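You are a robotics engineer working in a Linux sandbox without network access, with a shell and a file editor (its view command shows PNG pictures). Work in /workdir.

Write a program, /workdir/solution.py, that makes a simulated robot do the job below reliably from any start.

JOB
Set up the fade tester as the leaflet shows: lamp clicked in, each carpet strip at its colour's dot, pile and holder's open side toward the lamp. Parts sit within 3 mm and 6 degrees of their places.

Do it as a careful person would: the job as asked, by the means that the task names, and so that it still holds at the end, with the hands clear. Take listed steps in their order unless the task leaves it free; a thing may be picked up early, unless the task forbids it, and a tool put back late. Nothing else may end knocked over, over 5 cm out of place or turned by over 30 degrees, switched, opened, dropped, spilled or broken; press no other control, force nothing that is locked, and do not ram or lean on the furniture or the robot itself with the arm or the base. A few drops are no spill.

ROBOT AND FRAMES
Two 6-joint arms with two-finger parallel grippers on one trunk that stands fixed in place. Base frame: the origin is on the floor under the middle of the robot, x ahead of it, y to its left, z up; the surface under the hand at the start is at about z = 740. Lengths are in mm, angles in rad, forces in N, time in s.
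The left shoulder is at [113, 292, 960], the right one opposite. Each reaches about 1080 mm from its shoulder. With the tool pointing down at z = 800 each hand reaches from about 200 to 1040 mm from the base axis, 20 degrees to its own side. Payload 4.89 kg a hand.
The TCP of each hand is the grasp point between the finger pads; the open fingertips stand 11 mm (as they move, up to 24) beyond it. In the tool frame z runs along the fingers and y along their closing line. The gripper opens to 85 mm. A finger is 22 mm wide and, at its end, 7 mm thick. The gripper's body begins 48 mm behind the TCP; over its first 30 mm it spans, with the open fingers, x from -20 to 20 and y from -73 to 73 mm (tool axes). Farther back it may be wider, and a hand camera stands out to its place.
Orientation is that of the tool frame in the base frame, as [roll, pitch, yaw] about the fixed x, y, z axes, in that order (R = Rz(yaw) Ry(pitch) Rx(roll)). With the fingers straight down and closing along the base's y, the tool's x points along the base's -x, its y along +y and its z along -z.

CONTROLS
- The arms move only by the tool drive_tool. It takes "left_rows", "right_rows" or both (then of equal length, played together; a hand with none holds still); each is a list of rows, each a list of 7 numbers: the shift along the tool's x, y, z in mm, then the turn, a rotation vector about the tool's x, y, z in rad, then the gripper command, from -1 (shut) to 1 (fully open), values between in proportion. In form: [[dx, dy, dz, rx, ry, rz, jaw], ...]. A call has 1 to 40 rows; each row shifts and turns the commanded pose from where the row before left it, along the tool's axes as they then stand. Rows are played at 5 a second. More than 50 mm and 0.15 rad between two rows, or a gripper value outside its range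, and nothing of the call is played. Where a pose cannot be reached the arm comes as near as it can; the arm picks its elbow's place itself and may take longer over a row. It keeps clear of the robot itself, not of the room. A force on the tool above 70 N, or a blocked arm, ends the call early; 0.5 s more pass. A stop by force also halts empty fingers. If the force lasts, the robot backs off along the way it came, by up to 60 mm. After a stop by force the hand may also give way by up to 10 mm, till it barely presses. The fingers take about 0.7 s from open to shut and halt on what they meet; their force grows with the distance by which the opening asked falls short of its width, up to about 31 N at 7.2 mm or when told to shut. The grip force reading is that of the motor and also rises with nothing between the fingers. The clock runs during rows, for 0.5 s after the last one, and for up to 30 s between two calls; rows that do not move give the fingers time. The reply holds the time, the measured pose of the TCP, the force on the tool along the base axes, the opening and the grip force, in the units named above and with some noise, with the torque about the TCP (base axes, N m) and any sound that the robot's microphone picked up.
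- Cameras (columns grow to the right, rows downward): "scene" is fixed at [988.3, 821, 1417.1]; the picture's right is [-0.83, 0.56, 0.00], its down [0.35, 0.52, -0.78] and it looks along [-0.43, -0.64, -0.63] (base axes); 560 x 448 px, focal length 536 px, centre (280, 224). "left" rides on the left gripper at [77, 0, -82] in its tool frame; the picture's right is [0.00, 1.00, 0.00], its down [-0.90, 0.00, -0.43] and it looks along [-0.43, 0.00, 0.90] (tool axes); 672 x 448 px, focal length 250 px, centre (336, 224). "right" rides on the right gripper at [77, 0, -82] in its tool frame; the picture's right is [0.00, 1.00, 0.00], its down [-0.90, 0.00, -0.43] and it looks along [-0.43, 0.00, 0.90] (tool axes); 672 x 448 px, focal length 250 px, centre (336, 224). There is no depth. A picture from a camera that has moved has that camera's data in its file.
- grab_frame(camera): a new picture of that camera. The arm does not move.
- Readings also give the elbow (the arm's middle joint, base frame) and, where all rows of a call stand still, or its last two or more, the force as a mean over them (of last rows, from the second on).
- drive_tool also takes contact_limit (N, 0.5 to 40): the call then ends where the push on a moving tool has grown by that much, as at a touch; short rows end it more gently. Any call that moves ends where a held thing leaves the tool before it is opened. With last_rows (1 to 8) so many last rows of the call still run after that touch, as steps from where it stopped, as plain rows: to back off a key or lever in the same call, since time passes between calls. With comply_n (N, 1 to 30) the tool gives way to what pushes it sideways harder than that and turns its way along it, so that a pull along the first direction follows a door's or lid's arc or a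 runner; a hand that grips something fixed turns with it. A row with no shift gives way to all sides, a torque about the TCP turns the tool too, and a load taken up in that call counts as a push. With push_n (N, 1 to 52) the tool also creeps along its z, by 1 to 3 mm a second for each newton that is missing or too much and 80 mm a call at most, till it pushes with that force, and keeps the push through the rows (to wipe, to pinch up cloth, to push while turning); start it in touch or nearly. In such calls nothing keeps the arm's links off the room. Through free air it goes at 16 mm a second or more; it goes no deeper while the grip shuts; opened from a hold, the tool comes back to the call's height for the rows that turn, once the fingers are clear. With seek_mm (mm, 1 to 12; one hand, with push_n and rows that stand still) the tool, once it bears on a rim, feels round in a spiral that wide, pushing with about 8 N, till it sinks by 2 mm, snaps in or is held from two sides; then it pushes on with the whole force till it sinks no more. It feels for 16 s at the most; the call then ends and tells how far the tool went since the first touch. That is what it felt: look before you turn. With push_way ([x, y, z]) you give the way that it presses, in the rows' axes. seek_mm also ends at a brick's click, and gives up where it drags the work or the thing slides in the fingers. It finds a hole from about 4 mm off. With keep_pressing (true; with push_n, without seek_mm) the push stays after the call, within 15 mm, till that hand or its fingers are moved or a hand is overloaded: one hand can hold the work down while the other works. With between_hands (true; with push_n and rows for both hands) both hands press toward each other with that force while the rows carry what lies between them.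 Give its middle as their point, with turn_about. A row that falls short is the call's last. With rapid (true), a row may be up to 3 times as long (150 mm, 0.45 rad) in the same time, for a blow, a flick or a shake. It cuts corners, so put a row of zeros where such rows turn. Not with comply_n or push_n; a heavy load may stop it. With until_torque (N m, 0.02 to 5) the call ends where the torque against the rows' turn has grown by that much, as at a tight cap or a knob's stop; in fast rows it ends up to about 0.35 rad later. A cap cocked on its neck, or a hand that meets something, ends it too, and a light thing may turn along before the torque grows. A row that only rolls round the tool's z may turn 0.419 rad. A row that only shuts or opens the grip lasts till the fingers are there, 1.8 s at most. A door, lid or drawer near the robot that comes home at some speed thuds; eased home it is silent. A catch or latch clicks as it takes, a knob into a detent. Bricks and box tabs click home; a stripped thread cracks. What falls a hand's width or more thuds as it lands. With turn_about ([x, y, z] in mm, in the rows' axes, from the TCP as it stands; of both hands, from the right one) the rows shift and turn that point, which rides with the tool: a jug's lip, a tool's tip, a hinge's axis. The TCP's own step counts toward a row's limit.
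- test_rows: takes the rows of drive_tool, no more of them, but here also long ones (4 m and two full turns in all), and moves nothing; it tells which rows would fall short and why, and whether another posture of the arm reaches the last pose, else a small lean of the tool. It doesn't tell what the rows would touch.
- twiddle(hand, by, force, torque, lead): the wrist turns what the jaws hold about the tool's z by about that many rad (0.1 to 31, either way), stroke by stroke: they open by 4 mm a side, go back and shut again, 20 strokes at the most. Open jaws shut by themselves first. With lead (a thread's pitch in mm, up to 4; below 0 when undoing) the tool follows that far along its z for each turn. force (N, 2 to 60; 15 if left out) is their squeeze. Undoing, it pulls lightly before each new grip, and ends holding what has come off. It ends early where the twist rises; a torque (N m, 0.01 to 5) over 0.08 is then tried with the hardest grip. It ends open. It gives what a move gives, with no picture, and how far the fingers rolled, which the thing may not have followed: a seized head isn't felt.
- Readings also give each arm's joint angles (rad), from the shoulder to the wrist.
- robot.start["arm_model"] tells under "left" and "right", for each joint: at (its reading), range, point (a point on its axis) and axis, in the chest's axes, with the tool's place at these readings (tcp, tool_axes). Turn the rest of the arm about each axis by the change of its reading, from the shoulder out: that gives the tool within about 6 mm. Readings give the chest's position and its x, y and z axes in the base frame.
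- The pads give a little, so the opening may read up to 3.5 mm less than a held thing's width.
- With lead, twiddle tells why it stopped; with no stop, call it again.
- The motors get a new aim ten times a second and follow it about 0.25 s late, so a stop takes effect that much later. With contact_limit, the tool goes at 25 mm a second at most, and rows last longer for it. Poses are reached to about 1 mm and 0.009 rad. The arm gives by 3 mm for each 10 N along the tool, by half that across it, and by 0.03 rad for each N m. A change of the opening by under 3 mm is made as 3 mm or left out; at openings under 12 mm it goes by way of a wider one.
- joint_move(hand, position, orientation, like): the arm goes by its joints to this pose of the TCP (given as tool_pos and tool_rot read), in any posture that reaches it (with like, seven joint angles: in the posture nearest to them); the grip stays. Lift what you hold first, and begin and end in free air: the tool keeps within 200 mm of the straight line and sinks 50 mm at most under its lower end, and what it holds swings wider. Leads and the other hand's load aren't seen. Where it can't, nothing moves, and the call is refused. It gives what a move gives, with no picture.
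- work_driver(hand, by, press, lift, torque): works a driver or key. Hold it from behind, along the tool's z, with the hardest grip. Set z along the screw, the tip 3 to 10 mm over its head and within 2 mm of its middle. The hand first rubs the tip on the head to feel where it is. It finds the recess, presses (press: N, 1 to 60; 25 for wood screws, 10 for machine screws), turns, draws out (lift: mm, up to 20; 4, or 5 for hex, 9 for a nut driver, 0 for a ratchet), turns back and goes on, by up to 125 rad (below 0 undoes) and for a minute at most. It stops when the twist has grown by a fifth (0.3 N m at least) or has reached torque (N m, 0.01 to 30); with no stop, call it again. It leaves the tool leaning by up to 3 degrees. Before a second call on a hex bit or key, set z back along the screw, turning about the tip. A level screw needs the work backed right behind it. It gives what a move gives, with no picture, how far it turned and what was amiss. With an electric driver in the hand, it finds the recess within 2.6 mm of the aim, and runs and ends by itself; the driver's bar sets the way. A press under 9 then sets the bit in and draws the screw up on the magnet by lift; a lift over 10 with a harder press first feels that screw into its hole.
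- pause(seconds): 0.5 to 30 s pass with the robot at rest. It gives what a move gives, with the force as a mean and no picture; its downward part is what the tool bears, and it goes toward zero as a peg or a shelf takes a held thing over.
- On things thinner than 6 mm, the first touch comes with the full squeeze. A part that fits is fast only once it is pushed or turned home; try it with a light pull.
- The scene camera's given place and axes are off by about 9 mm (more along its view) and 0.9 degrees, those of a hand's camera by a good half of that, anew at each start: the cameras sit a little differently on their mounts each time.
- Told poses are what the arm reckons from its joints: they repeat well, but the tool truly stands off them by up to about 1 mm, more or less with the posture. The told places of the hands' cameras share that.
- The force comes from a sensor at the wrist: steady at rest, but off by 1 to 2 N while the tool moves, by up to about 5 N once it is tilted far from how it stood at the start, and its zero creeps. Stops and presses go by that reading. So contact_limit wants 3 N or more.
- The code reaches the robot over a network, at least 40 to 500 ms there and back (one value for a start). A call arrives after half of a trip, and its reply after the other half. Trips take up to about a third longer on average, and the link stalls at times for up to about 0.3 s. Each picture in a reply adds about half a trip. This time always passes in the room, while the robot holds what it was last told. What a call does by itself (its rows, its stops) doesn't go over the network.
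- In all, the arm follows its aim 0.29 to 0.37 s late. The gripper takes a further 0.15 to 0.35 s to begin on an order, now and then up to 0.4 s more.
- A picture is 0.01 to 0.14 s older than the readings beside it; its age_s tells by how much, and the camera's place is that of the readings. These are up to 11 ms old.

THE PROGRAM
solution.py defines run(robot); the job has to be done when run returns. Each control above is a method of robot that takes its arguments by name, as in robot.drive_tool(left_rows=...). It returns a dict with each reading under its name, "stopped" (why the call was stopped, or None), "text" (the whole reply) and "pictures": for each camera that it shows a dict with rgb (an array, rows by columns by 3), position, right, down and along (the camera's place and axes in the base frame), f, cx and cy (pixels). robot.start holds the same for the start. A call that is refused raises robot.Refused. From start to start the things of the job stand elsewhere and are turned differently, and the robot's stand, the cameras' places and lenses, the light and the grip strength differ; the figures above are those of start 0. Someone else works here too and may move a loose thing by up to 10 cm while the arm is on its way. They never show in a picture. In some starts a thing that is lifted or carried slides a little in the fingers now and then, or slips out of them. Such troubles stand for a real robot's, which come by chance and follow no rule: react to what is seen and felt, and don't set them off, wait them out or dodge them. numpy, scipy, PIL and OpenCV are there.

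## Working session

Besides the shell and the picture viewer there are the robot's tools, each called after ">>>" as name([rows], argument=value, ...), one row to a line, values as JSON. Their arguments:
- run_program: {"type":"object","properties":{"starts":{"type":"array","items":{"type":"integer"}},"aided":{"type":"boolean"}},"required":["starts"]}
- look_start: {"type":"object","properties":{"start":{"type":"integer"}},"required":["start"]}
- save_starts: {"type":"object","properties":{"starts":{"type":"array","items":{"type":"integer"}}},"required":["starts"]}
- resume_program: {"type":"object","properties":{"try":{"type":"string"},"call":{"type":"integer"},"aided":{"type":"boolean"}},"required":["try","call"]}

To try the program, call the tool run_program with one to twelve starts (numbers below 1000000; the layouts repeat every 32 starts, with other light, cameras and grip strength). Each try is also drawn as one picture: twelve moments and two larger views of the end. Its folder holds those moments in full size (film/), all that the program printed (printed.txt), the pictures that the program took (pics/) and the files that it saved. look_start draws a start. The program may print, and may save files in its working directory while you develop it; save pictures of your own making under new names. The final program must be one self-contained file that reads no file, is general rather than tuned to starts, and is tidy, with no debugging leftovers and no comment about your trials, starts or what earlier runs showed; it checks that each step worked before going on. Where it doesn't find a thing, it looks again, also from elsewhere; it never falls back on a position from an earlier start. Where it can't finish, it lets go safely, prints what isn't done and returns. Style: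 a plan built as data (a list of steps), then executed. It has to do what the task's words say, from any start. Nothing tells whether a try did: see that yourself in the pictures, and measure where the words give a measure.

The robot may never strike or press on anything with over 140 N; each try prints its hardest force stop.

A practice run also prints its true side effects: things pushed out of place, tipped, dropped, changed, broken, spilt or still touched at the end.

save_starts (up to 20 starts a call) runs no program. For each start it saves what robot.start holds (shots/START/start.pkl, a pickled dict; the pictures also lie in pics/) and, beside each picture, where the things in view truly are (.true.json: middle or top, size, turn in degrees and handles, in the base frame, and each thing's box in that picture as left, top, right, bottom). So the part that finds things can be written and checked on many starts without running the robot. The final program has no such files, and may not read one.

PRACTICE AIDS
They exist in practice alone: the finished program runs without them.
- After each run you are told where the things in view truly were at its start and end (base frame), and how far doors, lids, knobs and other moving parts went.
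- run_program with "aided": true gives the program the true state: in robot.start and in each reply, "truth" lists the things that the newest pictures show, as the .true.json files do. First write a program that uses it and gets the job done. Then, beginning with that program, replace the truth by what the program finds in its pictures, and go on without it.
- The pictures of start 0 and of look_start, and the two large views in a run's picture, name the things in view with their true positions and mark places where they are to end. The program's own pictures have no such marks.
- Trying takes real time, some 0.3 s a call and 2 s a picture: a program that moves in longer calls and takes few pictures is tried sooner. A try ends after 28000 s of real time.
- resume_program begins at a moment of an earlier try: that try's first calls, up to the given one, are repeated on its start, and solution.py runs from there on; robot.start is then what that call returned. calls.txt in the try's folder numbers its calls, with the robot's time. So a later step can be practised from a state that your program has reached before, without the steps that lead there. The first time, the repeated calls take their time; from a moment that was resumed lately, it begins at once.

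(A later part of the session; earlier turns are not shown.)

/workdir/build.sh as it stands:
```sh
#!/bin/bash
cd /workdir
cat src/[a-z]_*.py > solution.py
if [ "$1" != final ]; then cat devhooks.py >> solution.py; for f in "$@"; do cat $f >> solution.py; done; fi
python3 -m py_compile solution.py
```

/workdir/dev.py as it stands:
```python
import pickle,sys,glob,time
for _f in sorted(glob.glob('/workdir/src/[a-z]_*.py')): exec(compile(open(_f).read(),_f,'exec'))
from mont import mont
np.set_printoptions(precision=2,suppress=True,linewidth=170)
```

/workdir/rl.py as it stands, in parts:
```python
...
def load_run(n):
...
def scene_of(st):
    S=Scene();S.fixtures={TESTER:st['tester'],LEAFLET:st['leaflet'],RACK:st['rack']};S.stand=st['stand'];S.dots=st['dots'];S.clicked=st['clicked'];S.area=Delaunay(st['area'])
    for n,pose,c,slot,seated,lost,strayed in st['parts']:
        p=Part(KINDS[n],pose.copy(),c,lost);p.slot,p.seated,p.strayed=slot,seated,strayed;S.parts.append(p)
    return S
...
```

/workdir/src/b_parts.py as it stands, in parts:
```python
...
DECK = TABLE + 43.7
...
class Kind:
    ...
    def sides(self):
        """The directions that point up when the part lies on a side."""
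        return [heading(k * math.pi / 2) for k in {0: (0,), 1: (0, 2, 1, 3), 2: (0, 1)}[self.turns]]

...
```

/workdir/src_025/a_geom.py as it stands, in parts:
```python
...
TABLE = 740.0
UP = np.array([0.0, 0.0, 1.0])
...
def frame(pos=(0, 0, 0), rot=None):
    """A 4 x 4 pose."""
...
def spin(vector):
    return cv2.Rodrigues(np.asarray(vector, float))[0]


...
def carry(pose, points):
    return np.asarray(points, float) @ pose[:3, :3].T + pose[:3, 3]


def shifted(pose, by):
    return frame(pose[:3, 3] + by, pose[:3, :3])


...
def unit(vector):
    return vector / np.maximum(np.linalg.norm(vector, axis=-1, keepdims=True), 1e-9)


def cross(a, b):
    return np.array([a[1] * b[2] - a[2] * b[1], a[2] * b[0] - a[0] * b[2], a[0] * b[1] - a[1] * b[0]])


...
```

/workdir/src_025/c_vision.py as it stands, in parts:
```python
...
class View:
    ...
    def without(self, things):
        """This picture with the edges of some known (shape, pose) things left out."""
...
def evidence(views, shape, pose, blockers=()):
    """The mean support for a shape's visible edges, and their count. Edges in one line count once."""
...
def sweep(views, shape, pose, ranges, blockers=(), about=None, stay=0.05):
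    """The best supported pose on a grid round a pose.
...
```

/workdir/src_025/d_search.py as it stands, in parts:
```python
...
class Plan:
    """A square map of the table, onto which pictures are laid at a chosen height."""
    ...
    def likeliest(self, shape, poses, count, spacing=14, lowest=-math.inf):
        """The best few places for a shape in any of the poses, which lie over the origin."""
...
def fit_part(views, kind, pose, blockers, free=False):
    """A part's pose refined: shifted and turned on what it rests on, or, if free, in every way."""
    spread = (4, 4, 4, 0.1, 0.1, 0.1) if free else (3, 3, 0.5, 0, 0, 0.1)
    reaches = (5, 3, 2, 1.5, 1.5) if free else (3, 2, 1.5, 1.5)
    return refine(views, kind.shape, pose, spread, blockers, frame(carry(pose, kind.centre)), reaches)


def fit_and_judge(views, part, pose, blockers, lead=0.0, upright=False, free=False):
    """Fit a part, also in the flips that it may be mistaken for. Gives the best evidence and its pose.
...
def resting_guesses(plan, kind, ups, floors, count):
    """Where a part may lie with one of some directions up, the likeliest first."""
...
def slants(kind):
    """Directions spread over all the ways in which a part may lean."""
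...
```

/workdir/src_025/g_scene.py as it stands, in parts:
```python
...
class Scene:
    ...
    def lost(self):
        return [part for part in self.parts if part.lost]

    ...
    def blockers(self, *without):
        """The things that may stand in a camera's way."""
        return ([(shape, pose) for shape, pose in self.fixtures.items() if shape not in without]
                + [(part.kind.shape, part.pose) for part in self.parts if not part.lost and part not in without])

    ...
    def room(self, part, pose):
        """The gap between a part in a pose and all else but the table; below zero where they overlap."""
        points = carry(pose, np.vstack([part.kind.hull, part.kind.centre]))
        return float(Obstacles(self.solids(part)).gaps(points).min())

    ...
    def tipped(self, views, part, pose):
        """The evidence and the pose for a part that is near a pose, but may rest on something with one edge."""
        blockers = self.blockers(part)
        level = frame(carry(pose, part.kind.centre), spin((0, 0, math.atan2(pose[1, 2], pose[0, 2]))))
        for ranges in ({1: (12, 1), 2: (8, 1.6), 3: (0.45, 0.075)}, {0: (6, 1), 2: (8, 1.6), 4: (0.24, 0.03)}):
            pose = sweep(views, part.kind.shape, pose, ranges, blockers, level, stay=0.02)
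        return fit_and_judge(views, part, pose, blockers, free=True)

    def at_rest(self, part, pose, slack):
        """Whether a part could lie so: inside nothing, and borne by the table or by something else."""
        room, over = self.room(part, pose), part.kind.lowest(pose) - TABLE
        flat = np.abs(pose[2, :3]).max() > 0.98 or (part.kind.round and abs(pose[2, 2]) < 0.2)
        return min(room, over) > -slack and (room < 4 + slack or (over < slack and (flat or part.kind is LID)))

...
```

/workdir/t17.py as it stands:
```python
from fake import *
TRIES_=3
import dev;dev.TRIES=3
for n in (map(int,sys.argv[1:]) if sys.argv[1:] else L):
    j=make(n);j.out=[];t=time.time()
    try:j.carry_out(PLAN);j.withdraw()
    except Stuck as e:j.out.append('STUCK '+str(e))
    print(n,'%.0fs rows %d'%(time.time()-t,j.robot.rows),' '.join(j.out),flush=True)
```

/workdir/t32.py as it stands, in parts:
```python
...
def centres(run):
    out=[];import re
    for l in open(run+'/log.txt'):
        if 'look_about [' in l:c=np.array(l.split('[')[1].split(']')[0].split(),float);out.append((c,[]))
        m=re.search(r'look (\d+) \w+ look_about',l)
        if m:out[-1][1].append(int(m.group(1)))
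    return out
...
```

```bash
cd /workdir && cat > t55.py <<'E'
from rl import *
from t32 import centres
D,R,view=load_run('25/39')
for c,idx in centres('/workdir/runs/025_start39'):
    if idx[:1] not in ([34],[38],[165],[169]):continue
    true,tup=((651.6,-149.8,803.6),(-0.43,-0.41,-0.8)) if idx[0]<100 else ((567.6,-167,801.9),(0.33,-0.33,-0.88))
    S=scene_of(R[idx[0]]['state']);V=[view(i) for i in idx];part=S.lost[0];kind=part.kind;B=S.blockers(part)
    plan=Plan([v.without(B) for v in V],c,240)
    ax=cross(UP,np.array(tup));tp=frame(true,spin(unit(ax)*math.acos(tup[2]/np.linalg.norm(tup))))@frame(-kind.centre)
    tp=fit_part(V,kind,tp,B,True)
    print(idx,'true ev',evidence(V,kind.shape,tp,B),'masked',evidence(plan.views,kind.shape,tp,B),[tuple(np.round(evidence([v],kind.shape,tp,B),2)) for v in plan.views],S.at_rest(part,tp,4),S.room(part,tp),'match',plan.likeliest(kind.shape,[shifted(tp,-np.array(true)*(1,1,0))],2)[0][0])
    flat = [UP] + [-UP] * (not kind.reversible) + kind.sides()
    for ups, floors, free in ((flat, (0, 8, 29, DECK - TABLE, DECK - TABLE + 12), False),(flat, range(15, 150, 10), True), (slants(kind), range(0, 70, 10), True)):
        guesses = resting_guesses(plan, kind, ups, floors, 3 if len(ups) > 6 else 6)
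        for n,guess in enumerate([g for g in guesses if S.at_rest(part,g,12)][:16]):
            d=np.linalg.norm(carry(guess,kind.centre)-true)
            if d>25:continue
            g=sweep(plan.views, kind.shape, guess, {0: (9, 1), 1: (9, 1), 5: (0.08, 0.04)}, B,frame(carry(guess, kind.centre)), stay=0.02)
            value,pose=fit_and_judge(plan.views,part,g,B,free=free)
            v2,p2=S.tipped(plan.views,part,pose)
            print('  ',len(ups),free,n,'d %.0f'%d,guess[:3,2].round(2),'-> %.2f'%value,pose[:3,2].round(2),'d %.0f'%np.linalg.norm(carry(pose,kind.centre)-true),S.at_rest(part,pose,4),'tipped %.2f'%v2,p2[:3,2].round(2),S.at_rest(part,p2,4))
E
python3 t55.py
```

```text
[34, 35, 36, 37] true ev (0.39554365838915106, 773) masked (0.2864765923840759, 773) [(np.float64(0.33), np.float64(207.0)), (np.float64(0.28), np.float64(243.0)), (np.float64(0.22), np.float64(97.0)), (np.float64(0.24), np.float64(226.0))] True -2.832149992870086 match 0.28717949986457825
   3 False 2 d 8 [0. 0. 1.] -> 0.14 [-0.  0.  1.] d 9 True tipped 0.13 [-0.06  0.01  1.  ] True
   3 True 0 d 15 [ 0. -0. -1.] -> 0.16 [-0.07 -0.06 -1.  ] d 13 False tipped 0.17 [-0.12 -0.13 -0.98] False
   3 True 1 d 8 [0. 0. 1.] -> 0.14 [-0.06  0.01  1.  ] d 9 True tipped 0.14 [-0.14  0.05  0.99] True
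   9 True 0 d 6 [-0.45 -0.38 -0.81] -> 0.29 [-0.44 -0.45 -0.78] d 1 True tipped 0.29 [-0.45 -0.45 -0.78] True
   9 True 1 d 6 [-0.11  0.29  0.95] -> 0.15 [-0.01  0.29  0.96] d 6 True tipped 0.15 [0.01 0.27 0.96] True
[38, 39, 40, 41] true ev (0.39308340728873237, 821) masked (0.2724227660010137, 821) [(np.float64(0.23), np.float64(208.0)), (np.float64(0.24), np.float64(248.0)), (np.float64(0.27), np.float64(147.0)), (np.float64(0.32), np.float64(218.0))] True -2.7574665143832817 match 0.3294871747493744
   3 False 5 d 9 [0. 0. 1.] -> 0.12 [-0. -0.  1.] d 8 True tipped 0.12 [0.09 0.07 0.99] True
   3 True 1 d 8 [0. 0. 1.] -> 0.12 [0.04 0.04 1.  ] d 6 True tipped 0.12 [0.09 0.07 0.99] True
   3 True 2 d 15 [ 0. -0. -1.] -> 0.13 [-0.1  -0.11 -0.99] d 14 False tipped 0.14 [-0.17 -0.11 -0.98] False
   9 True 0 d 6 [-0.45 -0.38 -0.81] -> 0.27 [-0.45 -0.45 -0.77] d 0 True tipped 0.27 [-0.45 -0.45 -0.77] True
   9 True 1 d 5 [-0.52 -0.62 -0.59] -> 0.19 [-0.51 -0.61 -0.6 ] d 7 False tipped 0.18 [-0.51 -0.58 -0.63] False
   9 True 2 d 16 [0.38 0.45 0.81] -> 0.18 [0.43 0.44 0.79] d 15 True tipped 0.18 [0.43 0.44 0.79] True
   9 True 6 d 6 [0.   0.31 0.95] -> 0.13 [0.07 0.31 0.95] d 5 True tipped 0.16 [-0.25 -0.38 -0.89] True
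   9 True 7 d 20 [-0.52 -0.62 -0.59] -> 0.11 [0.51 0.63 0.59] d 15 False tipped 0.15 [0.51 0.61 0.6 ] False
[165, 166, 167, 168] true ev (0.44706146745524694, 606) masked (0.32409575880848246, 606) [(np.float64(0.35), np.float64(202.0)), (np.float64(0.37), np.float64(196.0)), (np.float64(0.22), np.float64(187.0)), (np.float64(0.12), np.float64(21.0))] True -1.7192441481286096 match 0.32102563977241516
   3 False 0 d 3 [0. 0. 1.] -> 0.18 [-0.  0.  1.] d 5 False tipped 0.18 [0.07 0.   1.  ] False
   3 False 7 d 17 [ 0. -0. -1.] -> 0.17 [ 0.  0. -1.] d 14 True tipped 0.33 [ 0.31 -0.31 -0.9 ] True
   3 True 0 d 6 [0. 0. 1.] -> 0.18 [ 0.02 -0.05  1.  ] d 5 True tipped 0.19 [ 0.11 -0.16  0.98] True
   3 True 2 d 15 [ 0. -0. -1.] -> 0.18 [ 0.08  0.01 -1.  ] d 10 True tipped 0.33 [ 0.31 -0.31 -0.9 ] True
   3 True 3 d 9 [0. 0. 1.] -> 0.19 [-0.   -0.03  1.  ] d 3 False tipped 0.18 [-0.11 -0.02  0.99] False
   9 True 0 d 8 [ 0.29 -0.51 -0.81] -> 0.27 [ 0.3  -0.4  -0.87] d 2 True tipped 0.32 [ 0.32 -0.31 -0.9 ] True
   9 True 1 d 5 [ 0.27 -0.15 -0.95] -> 0.32 [ 0.31 -0.3  -0.9 ] d 1 True tipped 0.32 [ 0.31 -0.31 -0.9 ] True
   9 True 2 d 9 [ 0.58 -0.1  -0.81] -> 0.24 [ 0.48 -0.12 -0.87] d 5 True tipped 0.33 [ 0.31 -0.31 -0.9 ] True
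   9 True 4 d 9 [-0.55  0.2   0.81] -> 0.21 [-0.5   0.16  0.85] d 10 True tipped 0.21 [-0.45  0.19  0.88] True
   9 True 5 d 22 [-0.27 -0.15  0.95] -> 0.14 [-0.3  -0.11  0.95] d 21 True tipped 0.26 [-0.32  0.32  0.89] True
   9 True 6 d 10 [ 0.62 -0.52 -0.59] -> 0.20 [ 0.61 -0.43 -0.67] d 9 True tipped 0.26 [ 0.42 -0.48 -0.77] False
   9 True 8 d 8 [-0.4   0.7   0.59] -> 0.19 [-0.42  0.64  0.64] d 7 False tipped 0.20 [-0.4   0.61  0.68] False
   9 True 10 d 22 [-0.29 -0.11 -0.95] -> 0.14 [0.2  0.2  0.96] d 18 True tipped 0.15 [0.14 0.21 0.97] True
   9 True 11 d 8 [ 0.24 -0.2   0.95] -> 0.17 [ 0.25 -0.23  0.94] d 6 True tipped 0.19 [ 0.13 -0.32  0.94] True
[169, 170, 171, 172] true ev (0.4232959965856515, 633) masked (0.27646815990749185, 633) [(np.float64(0.19), np.float64(108.0)), (np.float64(0.12), np.float64(129.0)), (np.float64(0.29), np.float64(199.0)), (np.float64(0.37), np.float64(197.0))] True -0.9214554295896455 match 0.31256410479545593
   3 False 0 d 8 [0. 0. 1.] -> 0.17 [-0. -0. -1.] d 7 True tipped 0.21 [ 0.13 -0.14 -0.98] False
   3 False 12 d 13 [0. 0. 1.] -> 0.15 [0. 0. 1.] d 11 False tipped 0.17 [ 0.18 -0.24  0.96] True
   3 False 13 d 14 [0. 0. 1.] -> 0.17 [-0.  0.  1.] d 9 True tipped 0.22 [ 0.21 -0.17 -0.96] True
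   3 True 0 d 12 [ 0. -0. -1.] -> 0.19 [ 0.1  -0.16 -0.98] d 9 False tipped 0.21 [ 0.26 -0.24 -0.94] False
   3 True 1 d 7 [0. 0. 1.] -> 0.21 [ 0.1  -0.23 -0.97] d 6 True tipped 0.21 [ 0.1  -0.23 -0.97] True
   3 True 6 d 13 [0. 0. 1.] -> 0.20 [ 0. -0.  1.] d 12 False tipped 0.17 [ 0.04 -0.15  0.99] False
   9 True 0 d 4 [ 0.24 -0.2  -0.95] -> 0.28 [ 0.32 -0.33 -0.89] d 1 True tipped 0.28 [ 0.33 -0.33 -0.89] True
   9 True 1 d 7 [0.2  0.24 0.95] -> 0.20 [ 0.01 -0.18 -0.98] d 5 True tipped 0.28 [ 0.33 -0.33 -0.88] True
   9 True 2 d 9 [ 0.55 -0.2  -0.81] -> 0.23 [ 0.5  -0.16 -0.85] d 8 False tipped 0.23 [ 0.5  -0.15 -0.85] False
   9 True 4 d 6 [0.58 0.1  0.81] -> 0.18 [0.59 0.11 0.8 ] d 3 False tipped 0.18 [0.61 0.15 0.78] False
   9 True 6 d 10 [ 0.2  -0.55 -0.81] -> 0.22 [ 0.17 -0.5  -0.85] d 7 False tipped 0.25 [ 0.16 -0.58 -0.8 ] False
```

```bash
cd /workdir && ./build.sh && timeout 550 python3 t17.py 2>&1 | tail -30
```

```text
0 19s rows 1197 lamp:r ambe:r clea:r lamp:r hold:l10 hold:l10 hold:l10 hold:l10 stri:l stri:l stri:l stri:l hood:l hood:l hood:l hood:l views4
1 21s rows 1348 lamp:r ambe:r clea:r lamp:r hold:l10 hold:l10 hold:l40n hold:l30>STAGE hold:r10 stri:l stri:l stri:l stri:l hood:l hood:l hood:l hood:r views4
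2 18s rows 1064 lamp:r ambe:r clea:r lamp:r hold:r10 hold:r10 hold:l10 hold:l40 stri:r stri:r stri:r stri:r hood:r hood:r hood:r hood:r views4
3 19s rows 1257 lamp:r ambe:r clea:r lamp:r hold:r10 hold:l10 hold:l10 hold:l10 stri:l stri:l stri:l stri:l hood:l hood:l hood:l hood:r views4
4 19s rows 1318 lamp:r ambe:r clea:r lamp:r hold:l10 hold:l10 hold:l10 hold:l stri:l stri:l stri:l stri:l hood:l hood:l hood:l hood:l views4
5 18s rows 1221 lamp:r ambe:r clea:r lamp:r hold:l10 hold:l10 hold:l20 hold:l20 stri:l stri:l stri:l stri:l hood:l hood:l hood:l hood:l views4
6 19s rows 1326 lamp:r ambe:r clea:r lamp:r hold:l10 hold:l10 hold:l10 hold:l40n stri:l stri:l stri:l stri:l hood:l hood:l hood:l hood:l views4
7 18s rows 1198 lamp:r ambe:r clea:r lamp:r hold:r10 hold:r10 hold:r10>STAGE hold:r10 hold:r20n>STAGE hold:r10 stri:r stri:r stri:r stri:r hood:r hood:r hood:r hood:r views4
8 19s rows 1240 lamp:r ambe:r clea:r lamp:r hold:l10 hold:l hold:l hold:l40>STAGE hold:l10 stri:l stri:l stri:l stri:l hood:l hood:l hood:l hood:l views4
9 20s rows 1367 lamp:r ambe:r clea:r lamp:r hold:l10 hold:l10 hold:l10>STAGE hold:r10 hold:l10>STAGE hold:l10 stri:l stri:l stri:l stri:l hood:l hood:l hood:l hood:l views4
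10 19s rows 1318 lamp:r ambe:r clea:r lamp:r hold:l10 hold:l10 hold:l10 hold:l10 stri:l stri:l stri:l stri:l hood:l hood:l hood:l hood:l views4
11 18s rows 1132 lamp:r ambe:r clea:r lamp:r hold:r10 hold:r10 hold:r10 hold:r10n>STAGE hold:r10 stri:r stri:r stri:r stri:r hood:r hood:r hood:r10 hood:r views4
12 27s rows 1424 lamp:r ambe:r clea:r lamp:r hold:l10 hold:l hold:l>STAGE hold:r10 hold:l46nX>STAGE hold:l10 stri:l stri:l stri:l stri:l hood:l hood:l hood:l hood:l views4
13 20s rows 1162 lamp:r ambe:r clea:r lamp:r hold:l10 hold:l10 hold:l10 hold:l30 stri:l stri:l stri:l stri:l hood:l hood:l hood:l hood:l views4
14 21s rows 1273 lamp:r ambe:r clea:r lamp:r hold:l10 hold:l10 hold:l hold:l30>STAGE hold:l10 stri:l stri:l stri:l stri:l hood:l hood:l hood:l hood:l views4
15 20s rows 1216 lamp:r ambe:r clea:r lamp:r hold:l10 hold:l10 hold:l10 hold:l10 stri:l stri:l stri:l stri:l hood:l hood:l hood:l hood:l views4
16 20s rows 1346 lamp:r ambe:r clea:r lamp:r hold:l10 hold:l hold:l>STAGE hold:r10 hold:l30n stri:l stri:l stri:l stri:l hood:l hood:l hood:l hood:l views4
17 19s rows 1268 lamp:r ambe:r clea:r lamp:r hold:l10 hold:l10 hold:l20 hold:l10n>STAGE hold:l10 stri:l stri:l stri:l stri:l hood:l hood:l hood:l hood:l views4
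18 18s rows 1364 lamp:r ambe:r clea:l10 lamp:l hold:l10 hold:l10 hold:l10 hold:l>STAGE hold:r10 stri:l stri:l stri:l stri:l hood:l hood:l hood:l hood:l views4
19 19s rows 1351 lamp:r ambe:r clea:r lamp:r hold:l10 hold:l10 hold:l20 hold:l10>STAGE hold:l10 stri:l stri:l stri:l stri:l hood:l hood:l hood:l hood:l views4
20 16s rows 1118 lamp:r ambe:r clea:r lamp:r hold:r10 hold:r10 hold:r20 hold:rn>STAGE hold:r10 stri:r stri:r stri:r stri:r hood:r hood:r hood:r hood:r views4
21 22s rows 1343 lamp:r ambe:r clea:r lamp:r hold:l10 hold:l10 hold:l10 hold:l20>STAGE hold:r10 stri:l stri:l stri:l10 stri:l hood:l hood:l hood:l hood:l views4
22 19s rows 1021 lamp:r ambe:r clea:r lamp:r hold:l10 hold:l10 hold:l10 hold:l20 stri:l stri:l stri:l10 stri:l hood:l hood:l hood:l hood:l views4
23 21s rows 1249 lamp:r ambe:l clea:l10 lamp:l hold:l10 hold:l10 hold:l10 hold:l10>STAGE hold:l10 stri:l10 stri:l stri:l20 stri:l hood:l hood:l hood:l hood:l views4
```

>>> run_program(starts=[40,41,42,45,46,47,48,49,50,51])

```text
start 40: the program ran to its end; ended at 726 s after 356 calls; force stops 0; side effects: none; picture: runs/026_start40/film.png
truly, at the start (base frame, mm): strip holder middle [734.0, 331.0, 773.0], turned -59.0 degrees; red fade strip middle [875.0, 218.0, 795.0], turned -138.0 degrees; black hood middle [478.0, 94.0, 754.0], turned 25.0 degrees; strip holder middle [904.0, 402.0, 773.0], turned 154.0 degrees; blue fade strip middle [797.0, 303.0, 795.0], turned -138.0 degrees; black hood middle [546.0, -171.0, 754.0], turned -158.0 degrees; strip holder middle [936.0, 321.0, 773.0], turned -72.0 degrees; green fade strip middle [914.0, 175.0, 795.0], turned -138.0 degrees; black hood middle [352.0, -21.0, 754.0], turned 83.0 degrees; strip holder middle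 [1077.0, 190.0, 773.0], turned -132.0 degrees; yellow fade strip middle [836.0, 261.0, 795.0], turned -138.0 degrees; black hood middle [428.0, 0.0, 754.0], turned 50.0 degrees; amber filter sleeve middle [621.0, -85.0, 795.0], turned -154.0 degrees; clear filter sleeve middle [606.0, -206.0, 802.0], turned -77.0 degrees; lamp lid middle [566.0, 167.0, 756.0], turned -99.0 degrees; lamp tube middle [508.0, -45.0, 800.0], turned -144.0 degrees
truly, at the end (base frame, mm): strip holder middle [639.0, 74.0, 816.0], turned 90.0 degrees; red fade strip middle [768.0, 73.0, 846.0], turned -90.0 degrees; black hood middle [704.0, 9.0, 882.0], turned 0.0 degrees; strip holder middle [768.0, 74.0, 816.0], turned -90.0 degrees; blue fade strip middle [704.0, 139.0, 846.0], turned 0.0 degrees; black hood middle [704.0, 138.0, 882.0], turned -180.0 degrees; strip holder middle [704.0, 138.0, 816.0], turned 0.0 degrees; green fade strip middle [639.0, 74.0, 846.0], turned 90.0 degrees; black hood middle [640.0, 74.0, 882.0], turned 91.0 degrees; strip holder middle [703.0, 10.0, 816.0], turned -180.0 degrees; yellow fade strip middle [703.0, 9.0, 846.0], turned -179.0 degrees; black hood middle [769.0, 73.0, 882.0], turned 90.0 degrees; amber filter sleeve middle [703.0, 74.0, 848.0], turned -154.0 degrees; clear filter sleeve middle [704.0, 74.0, 845.0], turned -55.0 degrees; lamp lid middle [704.0, 75.0, 914.0], turned -121.0 degrees; lamp tube middle [704.0, 74.0, 846.0], turned -144.0 degrees
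The fade tester is set up.

start 41: the program ran to its end; ended at 800 s after 368 calls; force stops 0; side effects: none; picture: runs/026_start41/film.png
truly, at the start (base frame, mm): strip holder middle [908.0, 291.0, 773.0], turned -37.0 degrees; red fade strip middle [828.0, 108.0, 795.0], turned -136.0 degrees; black hood middle [439.0, 20.0, 754.0], turned 113.0 degrees; strip holder middle [848.0, 230.0, 773.0], turned -118.0 degrees; blue fade strip middle [748.0, 192.0, 795.0], turned -136.0 degrees; black hood middle [743.0, -171.0, 754.0], turned 103.0 degrees; strip holder middle [956.0, 242.0, 773.0], turned -88.0 degrees; green fade strip middle [868.0, 67.0, 795.0], turned -136.0 degrees; black hood middle [479.0, -105.0, 754.0], turned 28.0 degrees; strip holder middle [930.0, 114.0, 773.0], turned -68.0 degrees; yellow fade strip middle [788.0, 150.0, 795.0], turned -136.0 degrees; black hood middle [593.0, -207.0, 754.0], turned -29.0 degrees; amber filter sleeve middle [666.0, -182.0, 795.0], turned -120.0 degrees; clear filter sleeve middle [558.0, 87.0, 802.0], turned 118.0 degrees; lamp lid middle [421.0, -73.0, 756.0], turned -137.0 degrees; lamp tube middle [547.0, -69.0, 800.0], turned -140.0 degrees
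truly, at the end (base frame, mm): strip holder middle [703.0, 68.0, 816.0], turned 0.0 degrees; red fade strip middle [768.0, 4.0, 846.0], turned -90.0 degrees; black hood middle [769.0, 5.0, 882.0], turned 91.0 degrees; strip holder middle [768.0, 4.0, 816.0], turned -90.0 degrees; blue fade strip middle [703.0, 68.0, 846.0], turned 0.0 degrees; black hood middle [640.0, 3.0, 882.0], turned 90.0 degrees; strip holder middle [640.0, 3.0, 816.0], turned 90.0 degrees; green fade strip middle [640.0, 3.0, 846.0], turned 90.0 degrees; black hood middle [704.0, -60.0, 882.0], turned -179.0 degrees; strip holder middle [704.0, -60.0, 816.0], turned -179.0 degrees; yellow fade strip middle [704.0, -61.0, 846.0], turned -179.0 degrees; black hood middle [703.0, 67.0, 882.0], turned 0.0 degrees; amber filter sleeve middle [703.0, 4.0, 848.0], turned -90.0 degrees; clear filter sleeve middle [704.0, 4.0, 845.0], turned 96.0 degrees; lamp lid middle [704.0, 4.0, 914.0], turned -114.0 degrees; lamp tube middle [704.0, 4.0, 846.0], turned -141.0 degrees
The fade tester is set up.

start 42: the program ran to its end; ended at 822 s after 338 calls; force stops 0; side effects: none; picture: runs/026_start42/film.png
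truly, at the start (base frame, mm): strip holder middle [737.0, 381.0, 773.0], turned -110.0 degrees; red fade strip middle [759.0, 204.0, 795.0], turned -134.0 degrees; black hood middle [333.0, -21.0, 754.0], turned -31.0 degrees; strip holder middle [833.0, 276.0, 773.0], turned -145.0 degrees; blue fade strip middle [676.0, 285.0, 795.0], turned -134.0 degrees; black hood middle [466.0, -159.0, 754.0], turned 141.0 degrees; strip holder middle [971.0, 254.0, 773.0], turned 84.0 degrees; green fade strip middle [801.0, 164.0, 795.0], turned -134.0 degrees; black hood middle [643.0, -168.0, 754.0], turned -73.0 degrees; strip holder middle [879.0, 199.0, 773.0], turned -126.0 degrees; yellow fade strip middle [717.0, 245.0, 795.0], turned -134.0 degrees; black hood middle [350.0, -97.0, 754.0], turned 136.0 degrees; amber filter sleeve middle [550.0, -134.0, 795.0], turned -156.0 degrees; clear filter sleeve middle [546.0, -236.0, 802.0], turned -154.0 degrees; lamp lid middle [463.0, 101.0, 756.0], turned 95.0 degrees; lamp tube middle [458.0, -44.0, 800.0], turned -166.0 degrees
truly, at the end (base frame, mm): strip holder middle [669.0, 103.0, 816.0], turned 0.0 degrees; red fade strip middle [733.0, 38.0, 846.0], turned -90.0 degrees; black hood middle [669.0, 104.0, 882.0], turned 0.0 degrees; strip holder middle [604.0, 39.0, 816.0], turned 90.0 degrees; blue fade strip middle [668.0, 103.0, 846.0], turned 0.0 degrees; black hood middle [605.0, 39.0, 882.0], turned -91.0 degrees; strip holder middle [733.0, 38.0, 816.0], turned -90.0 degrees; green fade strip middle [605.0, 39.0, 846.0], turned 89.0 degrees; black hood middle [733.0, 38.0, 882.0], turned -90.0 degrees; strip holder middle [668.0, -25.0, 816.0], turned -180.0 degrees; yellow fade strip middle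 [668.0, -25.0, 846.0], turned -180.0 degrees; black hood middle [668.0, -25.0, 882.0], turned -180.0 degrees; amber filter sleeve middle [668.0, 39.0, 848.0], turned -178.0 degrees; clear filter sleeve middle [668.0, 40.0, 845.0], turned -132.0 degrees; lamp lid middle [668.0, 40.0, 914.0], turned 73.0 degrees; lamp tube middle [668.0, 39.0, 846.0], turned -167.0 degrees
The fade tester is set up.

start 45: the program ran to its end; ended at 827 s after 373 calls; force stops 0; side effects: none; picture: runs/026_start45/film.png
truly, at the start (base frame, mm): strip holder middle [815.0, 294.0, 773.0], turned -11.0 degrees; red fade strip middle [798.0, 200.0, 795.0], turned -134.0 degrees; black hood middle [515.0, -96.0, 754.0], turned -139.0 degrees; strip holder middle [883.0, 372.0, 773.0], turned 82.0 degrees; blue fade strip middle [714.0, 280.0, 795.0], turned -134.0 degrees; black hood middle [627.0, 157.0, 754.0], turned -104.0 degrees; strip holder middle [1017.0, 167.0, 773.0], turned 124.0 degrees; green fade strip middle [840.0, 160.0, 795.0], turned -134.0 degrees; black hood middle [421.0, -128.0, 754.0], turned -115.0 degrees; strip holder middle [932.0, 268.0, 773.0], turned 32.0 degrees; yellow fade strip middle [756.0, 240.0, 795.0], turned -134.0 degrees; black hood middle [609.0, -187.0, 754.0], turned 151.0 degrees; amber filter sleeve middle [674.0, -160.0, 795.0], turned -159.0 degrees; clear filter sleeve middle [471.0, -164.0, 802.0], turned 142.0 degrees; lamp lid middle [607.0, -298.0, 756.0], turned 151.0 degrees; lamp tube middle [471.0, -22.0, 800.0], turned -160.0 degrees
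truly, at the end (base frame, mm): strip holder middle [704.0, -61.0, 816.0], turned -180.0 degrees; red fade strip middle [768.0, 3.0, 846.0], turned -90.0 degrees; black hood middle [703.0, 68.0, 882.0], turned 179.0 degrees; strip holder middle [768.0, 4.0, 816.0], turned -90.0 degrees; blue fade strip middle [703.0, 68.0, 846.0], turned 0.0 degrees; black hood middle [768.0, 3.0, 882.0], turned -90.0 degrees; strip holder middle [640.0, 3.0, 816.0], turned 90.0 degrees; green fade strip middle [640.0, 3.0, 846.0], turned 90.0 degrees; black hood middle [640.0, 3.0, 882.0], turned -91.0 degrees; strip holder middle [703.0, 68.0, 816.0], turned 0.0 degrees; yellow fade strip middle [704.0, -61.0, 846.0], turned -180.0 degrees; black hood middle [704.0, -61.0, 882.0], turned -179.0 degrees; amber filter sleeve middle [704.0, 3.0, 848.0], turned -159.0 degrees; clear filter sleeve middle [703.0, 4.0, 845.0], turned 143.0 degrees; lamp lid middle [703.0, 4.0, 914.0], turned 173.0 degrees; lamp tube middle [704.0, 4.0, 846.0], turned -161.0 degrees
At the holder at the green dot: the holder slipped out of the fingers.
The fade tester is set up.

start 46: the program ran to its end; ended at 1259 s after 476 calls; force stops 0; side effects: none; picture: runs/026_start46/film.png
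truly, at the start (base frame, mm): strip holder middle [908.0, 226.0, 773.0], turned -57.0 degrees; red fade strip middle [825.0, 208.0, 795.0], turned -134.0 degrees; black hood middle [475.0, -70.0, 754.0], turned -167.0 degrees; strip holder middle [876.0, 332.0, 773.0], turned -15.0 degrees; blue fade strip middle [741.0, 288.0, 795.0], turned -134.0 degrees; black hood middle [460.0, 33.0, 754.0], turned 135.0 degrees; strip holder middle [1048.0, 215.0, 773.0], turned -124.0 degrees; green fade strip middle [867.0, 168.0, 795.0], turned -134.0 degrees; black hood middle [398.0, -43.0, 754.0], turned -52.0 degrees; strip holder middle [894.0, 75.0, 773.0], turned -61.0 degrees; yellow fade strip middle [783.0, 248.0, 795.0], turned -134.0 degrees; black hood middle [620.0, -262.0, 754.0], turned 112.0 degrees; amber filter sleeve middle [582.0, -136.0, 795.0], turned -114.0 degrees; clear filter sleeve middle [725.0, -193.0, 802.0], turned 71.0 degrees; lamp lid middle [670.0, 197.0, 756.0], turned 118.0 degrees; lamp tube middle [571.0, -25.0, 800.0], turned -116.0 degrees
truly, at the end (base frame, mm): strip holder middle [739.0, 103.0, 816.0], turned 0.0 degrees; red fade strip middle [804.0, 40.0, 846.0], turned -90.0 degrees; black hood middle [803.0, 40.0, 882.0], turned -90.0 degrees; strip holder middle [803.0, 39.0, 816.0], turned -90.0 degrees; blue fade strip middle [739.0, 103.0, 846.0], turned 0.0 degrees; black hood middle [676.0, 39.0, 882.0], turned 91.0 degrees; strip holder middle [675.0, 39.0, 816.0], turned 90.0 degrees; green fade strip middle [676.0, 39.0, 846.0], turned 90.0 degrees; black hood middle [739.0, -25.0, 882.0], turned -180.0 degrees; strip holder middle [739.0, -25.0, 816.0], turned -180.0 degrees; yellow fade strip middle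 [739.0, -25.0, 846.0], turned -180.0 degrees; black hood middle [739.0, 103.0, 882.0], turned 0.0 degrees; amber filter sleeve middle [739.0, 38.0, 848.0], turned -114.0 degrees; clear filter sleeve middle [739.0, 39.0, 845.0], turned 96.0 degrees; lamp lid middle [739.0, 39.0, 914.0], turned 96.0 degrees; lamp tube middle [739.0, 39.0, 846.0], turned -116.0 degrees
At the holder at the green dot: the holder slipped out of the fingers.
At the holder at the yellow dot: the holder slipped out of the fingers.
At the holder at the yellow dot: the green strip is not where it was.
At the holder at the yellow dot: the fingers met something at the holder.
At the holder at the yellow dot: the holder is not as it was.
At the holder at the yellow dot: the left arm fell short.
At the holder at the yellow dot: the left arm fell short.
At the holder at the yellow dot: the holder is not as it was.
The fade tester is set up.

start 47: the program ran to its end; ended at 704 s after 338 calls; force stops 0; side effects: none; picture: runs/026_start47/film.png
truly, at the start (base frame, mm): strip holder middle [666.0, 343.0, 773.0], turned 7.0 degrees; red fade strip middle [805.0, 206.0, 795.0], turned -139.0 degrees; black hood middle [383.0, -59.0, 754.0], turned -23.0 degrees; strip holder middle [791.0, 381.0, 773.0], turned 33.0 degrees; blue fade strip middle [728.0, 294.0, 795.0], turned -139.0 degrees; black hood middle [400.0, 131.0, 754.0], turned -137.0 degrees; strip holder middle [884.0, 327.0, 773.0], turned 158.0 degrees; green fade strip middle [843.0, 163.0, 795.0], turned -139.0 degrees; strip holder middle [918.0, 383.0, 773.0], turned 4.0 degrees; yellow fade strip middle [766.0, 250.0, 795.0], turned -139.0 degrees; black hood middle [436.0, -11.0, 754.0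], turned -110.0 degrees; amber filter sleeve middle [552.0, -9.0, 795.0], turned -171.0 degrees; clear filter sleeve middle [556.0, -106.0, 802.0], turned -127.0 degrees; lamp lid middle [503.0, 163.0, 756.0], turned 155.0 degrees; lamp tube middle [494.0, 40.0, 800.0], turned -134.0 degrees; lamp stand middle [494.0, 40.0, 751.0], turned -134.0 degrees
truly, at the end (base frame, mm): strip holder middle [669.0, 174.0, 816.0], turned 0.0 degrees; red fade strip middle [733.0, 109.0, 846.0], turned -90.0 degrees; black hood middle [604.0, 110.0, 882.0], turned 89.0 degrees; strip holder middle [733.0, 109.0, 816.0], turned -90.0 degrees; blue fade strip middle [669.0, 175.0, 846.0], turned 0.0 degrees; black hood middle [669.0, 175.0, 882.0], turned 180.0 degrees; strip holder middle [669.0, 45.0, 816.0], turned 180.0 degrees; green fade strip middle [603.0, 110.0, 846.0], turned 90.0 degrees; black hood middle [733.0, 109.0, 882.0], turned 90.0 degrees; strip holder middle [604.0, 110.0, 816.0], turned 90.0 degrees; yellow fade strip middle [669.0, 45.0, 846.0], turned 180.0 degrees; black hood middle [668.0, 45.0, 882.0], turned 180.0 degrees; amber filter sleeve middle [668.0, 109.0, 848.0], turned 167.0 degrees; clear filter sleeve middle [668.0, 110.0, 845.0], turned -127.0 degrees; lamp lid middle [669.0, 109.0, 914.0], turned 132.0 degrees; lamp tube middle [668.0, 110.0, 846.0], turned -111.0 degrees
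The fade tester is set up.

start 48: the program ran to its end; ended at 969 s after 440 calls; force stops 0; side effects: none; picture: runs/026_start48/film.png
truly, at the start (base frame, mm): strip holder middle [869.0, 314.0, 773.0], turned 65.0 degrees; red fade strip middle [842.0, 161.0, 795.0], turned -124.0 degrees; black hood middle [481.0, 24.0, 754.0], turned -166.0 degrees; strip holder middle [944.0, 282.0, 773.0], turned -140.0 degrees; blue fade strip middle [746.0, 227.0, 795.0], turned -124.0 degrees; black hood middle [402.0, -26.0, 754.0], turned 56.0 degrees; strip holder middle [934.0, 200.0, 773.0], turned -89.0 degrees; green fade strip middle [890.0, 129.0, 795.0], turned -124.0 degrees; black hood middle [704.0, -204.0, 754.0], turned 80.0 degrees; strip holder middle [1000.0, 120.0, 773.0], turned 151.0 degrees; yellow fade strip middle [794.0, 194.0, 795.0], turned -124.0 degrees; black hood middle [470.0, -54.0, 754.0], turned -86.0 degrees; amber filter sleeve middle [568.0, -168.0, 795.0], turned -162.0 degrees; clear filter sleeve middle [567.0, 112.0, 802.0], turned 11.0 degrees; lamp lid middle [448.0, -152.0, 756.0], turned -123.0 degrees; lamp tube middle [544.0, -89.0, 800.0], turned -134.0 degrees
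truly, at the end (base frame, mm): strip holder middle [767.0, 4.0, 816.0], turned -90.0 degrees; red fade strip middle [768.0, 3.0, 846.0], turned -90.0 degrees; black hood middle [639.0, 3.0, 882.0], turned -90.0 degrees; strip holder middle [704.0, 67.0, 816.0], turned 0.0 degrees; blue fade strip middle [703.0, 68.0, 846.0], turned 0.0 degrees; black hood middle [767.0, 3.0, 882.0], turned 91.0 degrees; strip holder middle [640.0, 4.0, 816.0], turned 90.0 degrees; green fade strip middle [640.0, 3.0, 846.0], turned 90.0 degrees; black hood middle [705.0, -61.0, 882.0], turned 0.0 degrees; strip holder middle [704.0, -61.0, 816.0], turned -180.0 degrees; yellow fade strip middle [705.0, -61.0, 846.0], turned -180.0 degrees; black hood middle [703.0, 67.0, 882.0], turned 180.0 degrees; amber filter sleeve middle [704.0, 4.0, 848.0], turned -162.0 degrees; clear filter sleeve middle [703.0, 4.0, 845.0], turned -11.0 degrees; lamp lid middle [704.0, 5.0, 914.0], turned -124.0 degrees; lamp tube middle [704.0, 4.0, 846.0], turned -134.0 degrees
At the holder at the yellow dot: the holder does not go in.
The fade tester is set up.

start 49: the program ran to its end; ended at 944 s after 372 calls; force stops 0; side effects: none; picture: runs/026_start49/film.png
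truly, at the start (base frame, mm): strip holder middle [730.0, 353.0, 773.0], turned -84.0 degrees; red fade strip middle [846.0, 180.0, 795.0], turned -131.0 degrees; black hood middle [619.0, -252.0, 754.0], turned 70.0 degrees; strip holder middle [787.0, 373.0, 773.0], turned -24.0 degrees; blue fade strip middle [757.0, 256.0, 795.0], turned -131.0 degrees; black hood middle [678.0, -173.0, 754.0], turned -124.0 degrees; strip holder middle [892.0, 266.0, 773.0], turned 39.0 degrees; green fade strip middle [890.0, 143.0, 795.0], turned -131.0 degrees; black hood middle [537.0, -176.0, 754.0], turned -72.0 degrees; strip holder middle [969.0, 171.0, 773.0], turned -19.0 degrees; yellow fade strip middle [802.0, 218.0, 795.0], turned -131.0 degrees; black hood middle [723.0, -122.0, 754.0], turned 126.0 degrees; amber filter sleeve middle [584.0, -71.0, 795.0], turned -130.0 degrees; clear filter sleeve middle [640.0, -93.0, 802.0], turned -39.0 degrees; lamp lid middle [402.0, 19.0, 756.0], turned -20.0 degrees; lamp tube middle [497.0, -21.0, 800.0], turned -115.0 degrees
truly, at the end (base frame, mm): strip holder middle [639.0, 75.0, 816.0], turned 90.0 degrees; red fade strip middle [769.0, 75.0, 846.0], turned -90.0 degrees; black hood middle [703.0, 138.0, 882.0], turned 0.0 degrees; strip holder middle [703.0, 138.0, 816.0], turned 0.0 degrees; blue fade strip middle [703.0, 139.0, 846.0], turned 0.0 degrees; black hood middle [769.0, 75.0, 882.0], turned -90.0 degrees; strip holder middle [768.0, 74.0, 816.0], turned -90.0 degrees; green fade strip middle [640.0, 75.0, 846.0], turned 91.0 degrees; black hood middle [639.0, 75.0, 882.0], turned -89.0 degrees; strip holder middle [704.0, 10.0, 816.0], turned 180.0 degrees; yellow fade strip middle [704.0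, 10.0, 846.0], turned 180.0 degrees; black hood middle [705.0, 11.0, 882.0], turned 0.0 degrees; amber filter sleeve middle [704.0, 74.0, 848.0], turned -84.0 degrees; clear filter sleeve middle [703.0, 74.0, 845.0], turned -38.0 degrees; lamp lid middle [703.0, 74.0, 914.0], turned -39.0 degrees; lamp tube middle [704.0, 74.0, 846.0], turned -115.0 degrees
At the lamp lid: the lamp lid slipped out of the fingers.
The fade tester is set up.

start 50: the program ran to its end; ended at 775 s after 360 calls; force stops 0; side effects: none; picture: runs/026_start50/film.png
truly, at the start (base frame, mm): strip holder middle [734.0, 372.0, 773.0], turned 179.0 degrees; red fade strip middle [768.0, 211.0, 795.0], turned -131.0 degrees; black hood middle [387.0, 5.0, 754.0], turned -93.0 degrees; strip holder middle [815.0, 296.0, 773.0], turned -106.0 degrees; blue fade strip middle [680.0, 287.0, 795.0], turned -131.0 degrees; black hood middle [622.0, -128.0, 754.0], turned 137.0 degrees; strip holder middle [939.0, 288.0, 773.0], turned -86.0 degrees; green fade strip middle [812.0, 174.0, 795.0], turned -131.0 degrees; black hood middle [446.0, 79.0, 754.0], turned 85.0 degrees; strip holder middle [883.0, 259.0, 773.0], turned -40.0 degrees; yellow fade strip middle [724.0, 249.0, 795.0], turned -131.0 degrees; black hood middle [493.0, -180.0, 754.0], turned -63.0 degrees; amber filter sleeve middle [542.0, -132.0, 795.0], turned -157.0 degrees; clear filter sleeve middle [917.0, 83.0, 802.0], turned -106.0 degrees; lamp lid middle [520.0, 114.0, 756.0], turned 97.0 degrees; lamp tube middle [469.0, -57.0, 800.0], turned -134.0 degrees
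truly, at the end (base frame, mm): strip holder middle [668.0, 102.0, 816.0], turned 0.0 degrees; red fade strip middle [733.0, 39.0, 846.0], turned -90.0 degrees; black hood middle [668.0, 102.0, 882.0], turned -180.0 degrees; strip holder middle [604.0, 38.0, 816.0], turned 90.0 degrees; blue fade strip middle [668.0, 102.0, 846.0], turned 0.0 degrees; black hood middle [670.0, -25.0, 882.0], turned 0.0 degrees; strip holder middle [669.0, -25.0, 816.0], turned -180.0 degrees; green fade strip middle [604.0, 38.0, 846.0], turned 90.0 degrees; black hood middle [733.0, 39.0, 882.0], turned 90.0 degrees; strip holder middle [733.0, 39.0, 816.0], turned -90.0 degrees; yellow fade strip middle [669.0, -25.0, 846.0], turned 180.0 degrees; black hood middle [604.0, 38.0, 882.0], turned -90.0 degrees; amber filter sleeve middle [668.0, 39.0, 848.0], turned -157.0 degrees; clear filter sleeve middle [668.0, 39.0, 845.0], turned -106.0 degrees; lamp lid middle [668.0, 38.0, 914.0], turned 97.0 degrees; lamp tube middle [668.0, 39.0, 846.0], turned -134.0 degrees
The fade tester is set up.

start 51: the program ran to its end; ended at 810 s after 376 calls; force stops 0; side effects: none; picture: runs/026_start51/film.png
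truly, at the start (base frame, mm): strip holder middle [691.0, 350.0, 773.0], turned -77.0 degrees; red fade strip middle [789.0, 165.0, 795.0], turned -135.0 degrees; black hood middle [380.0, -114.0, 754.0], turned 147.0 degrees; strip holder middle [763.0, 331.0, 773.0], turned 140.0 degrees; blue fade strip middle [706.0, 247.0, 795.0], turned -135.0 degrees; black hood middle [362.0, 1.0, 754.0], turned 93.0 degrees; strip holder middle [846.0, 324.0, 773.0], turned 49.0 degrees; green fade strip middle [830.0, 124.0, 795.0], turned -135.0 degrees; black hood middle [730.0, -96.0, 754.0], turned 8.0 degrees; strip holder middle [954.0, 228.0, 773.0], turned -138.0 degrees; yellow fade strip middle [748.0, 206.0, 795.0], turned -135.0 degrees; black hood middle [419.0, 40.0, 754.0], turned 34.0 degrees; amber filter sleeve middle [535.0, -138.0, 795.0], turned -145.0 degrees; clear filter sleeve middle [481.0, -178.0, 802.0], turned -28.0 degrees; lamp lid middle [573.0, 187.0, 756.0], turned 114.0 degrees; lamp tube middle [479.0, -19.0, 800.0], turned -104.0 degrees
truly, at the end (base frame, mm): strip holder middle [604.0, 39.0, 816.0], turned 90.0 degrees; red fade strip middle [733.0, 39.0, 846.0], turned -90.0 degrees; black hood middle [604.0, 39.0, 882.0], turned -90.0 degrees; strip holder middle [668.0, 103.0, 816.0], turned 0.0 degrees; blue fade strip middle [669.0, 102.0, 846.0], turned 1.0 degrees; black hood middle [733.0, 40.0, 882.0], turned 90.0 degrees; strip holder middle [732.0, 39.0, 816.0], turned -90.0 degrees; green fade strip middle [604.0, 39.0, 846.0], turned 90.0 degrees; black hood middle [669.0, -25.0, 882.0], turned 180.0 degrees; strip holder middle [668.0, -25.0, 816.0], turned 180.0 degrees; yellow fade strip middle [669.0,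 -26.0, 846.0], turned -180.0 degrees; black hood middle [670.0, 102.0, 882.0], turned 1.0 degrees; amber filter sleeve middle [668.0, 39.0, 848.0], turned -143.0 degrees; clear filter sleeve middle [668.0, 39.0, 845.0], turned -28.0 degrees; lamp lid middle [668.0, 39.0, 914.0], turned 92.0 degrees; lamp tube middle [668.0, 39.0, 846.0], turned -102.0 degrees
At the holder at the yellow dot: the holder slipped out of the fingers.
The fade tester is set up.
```

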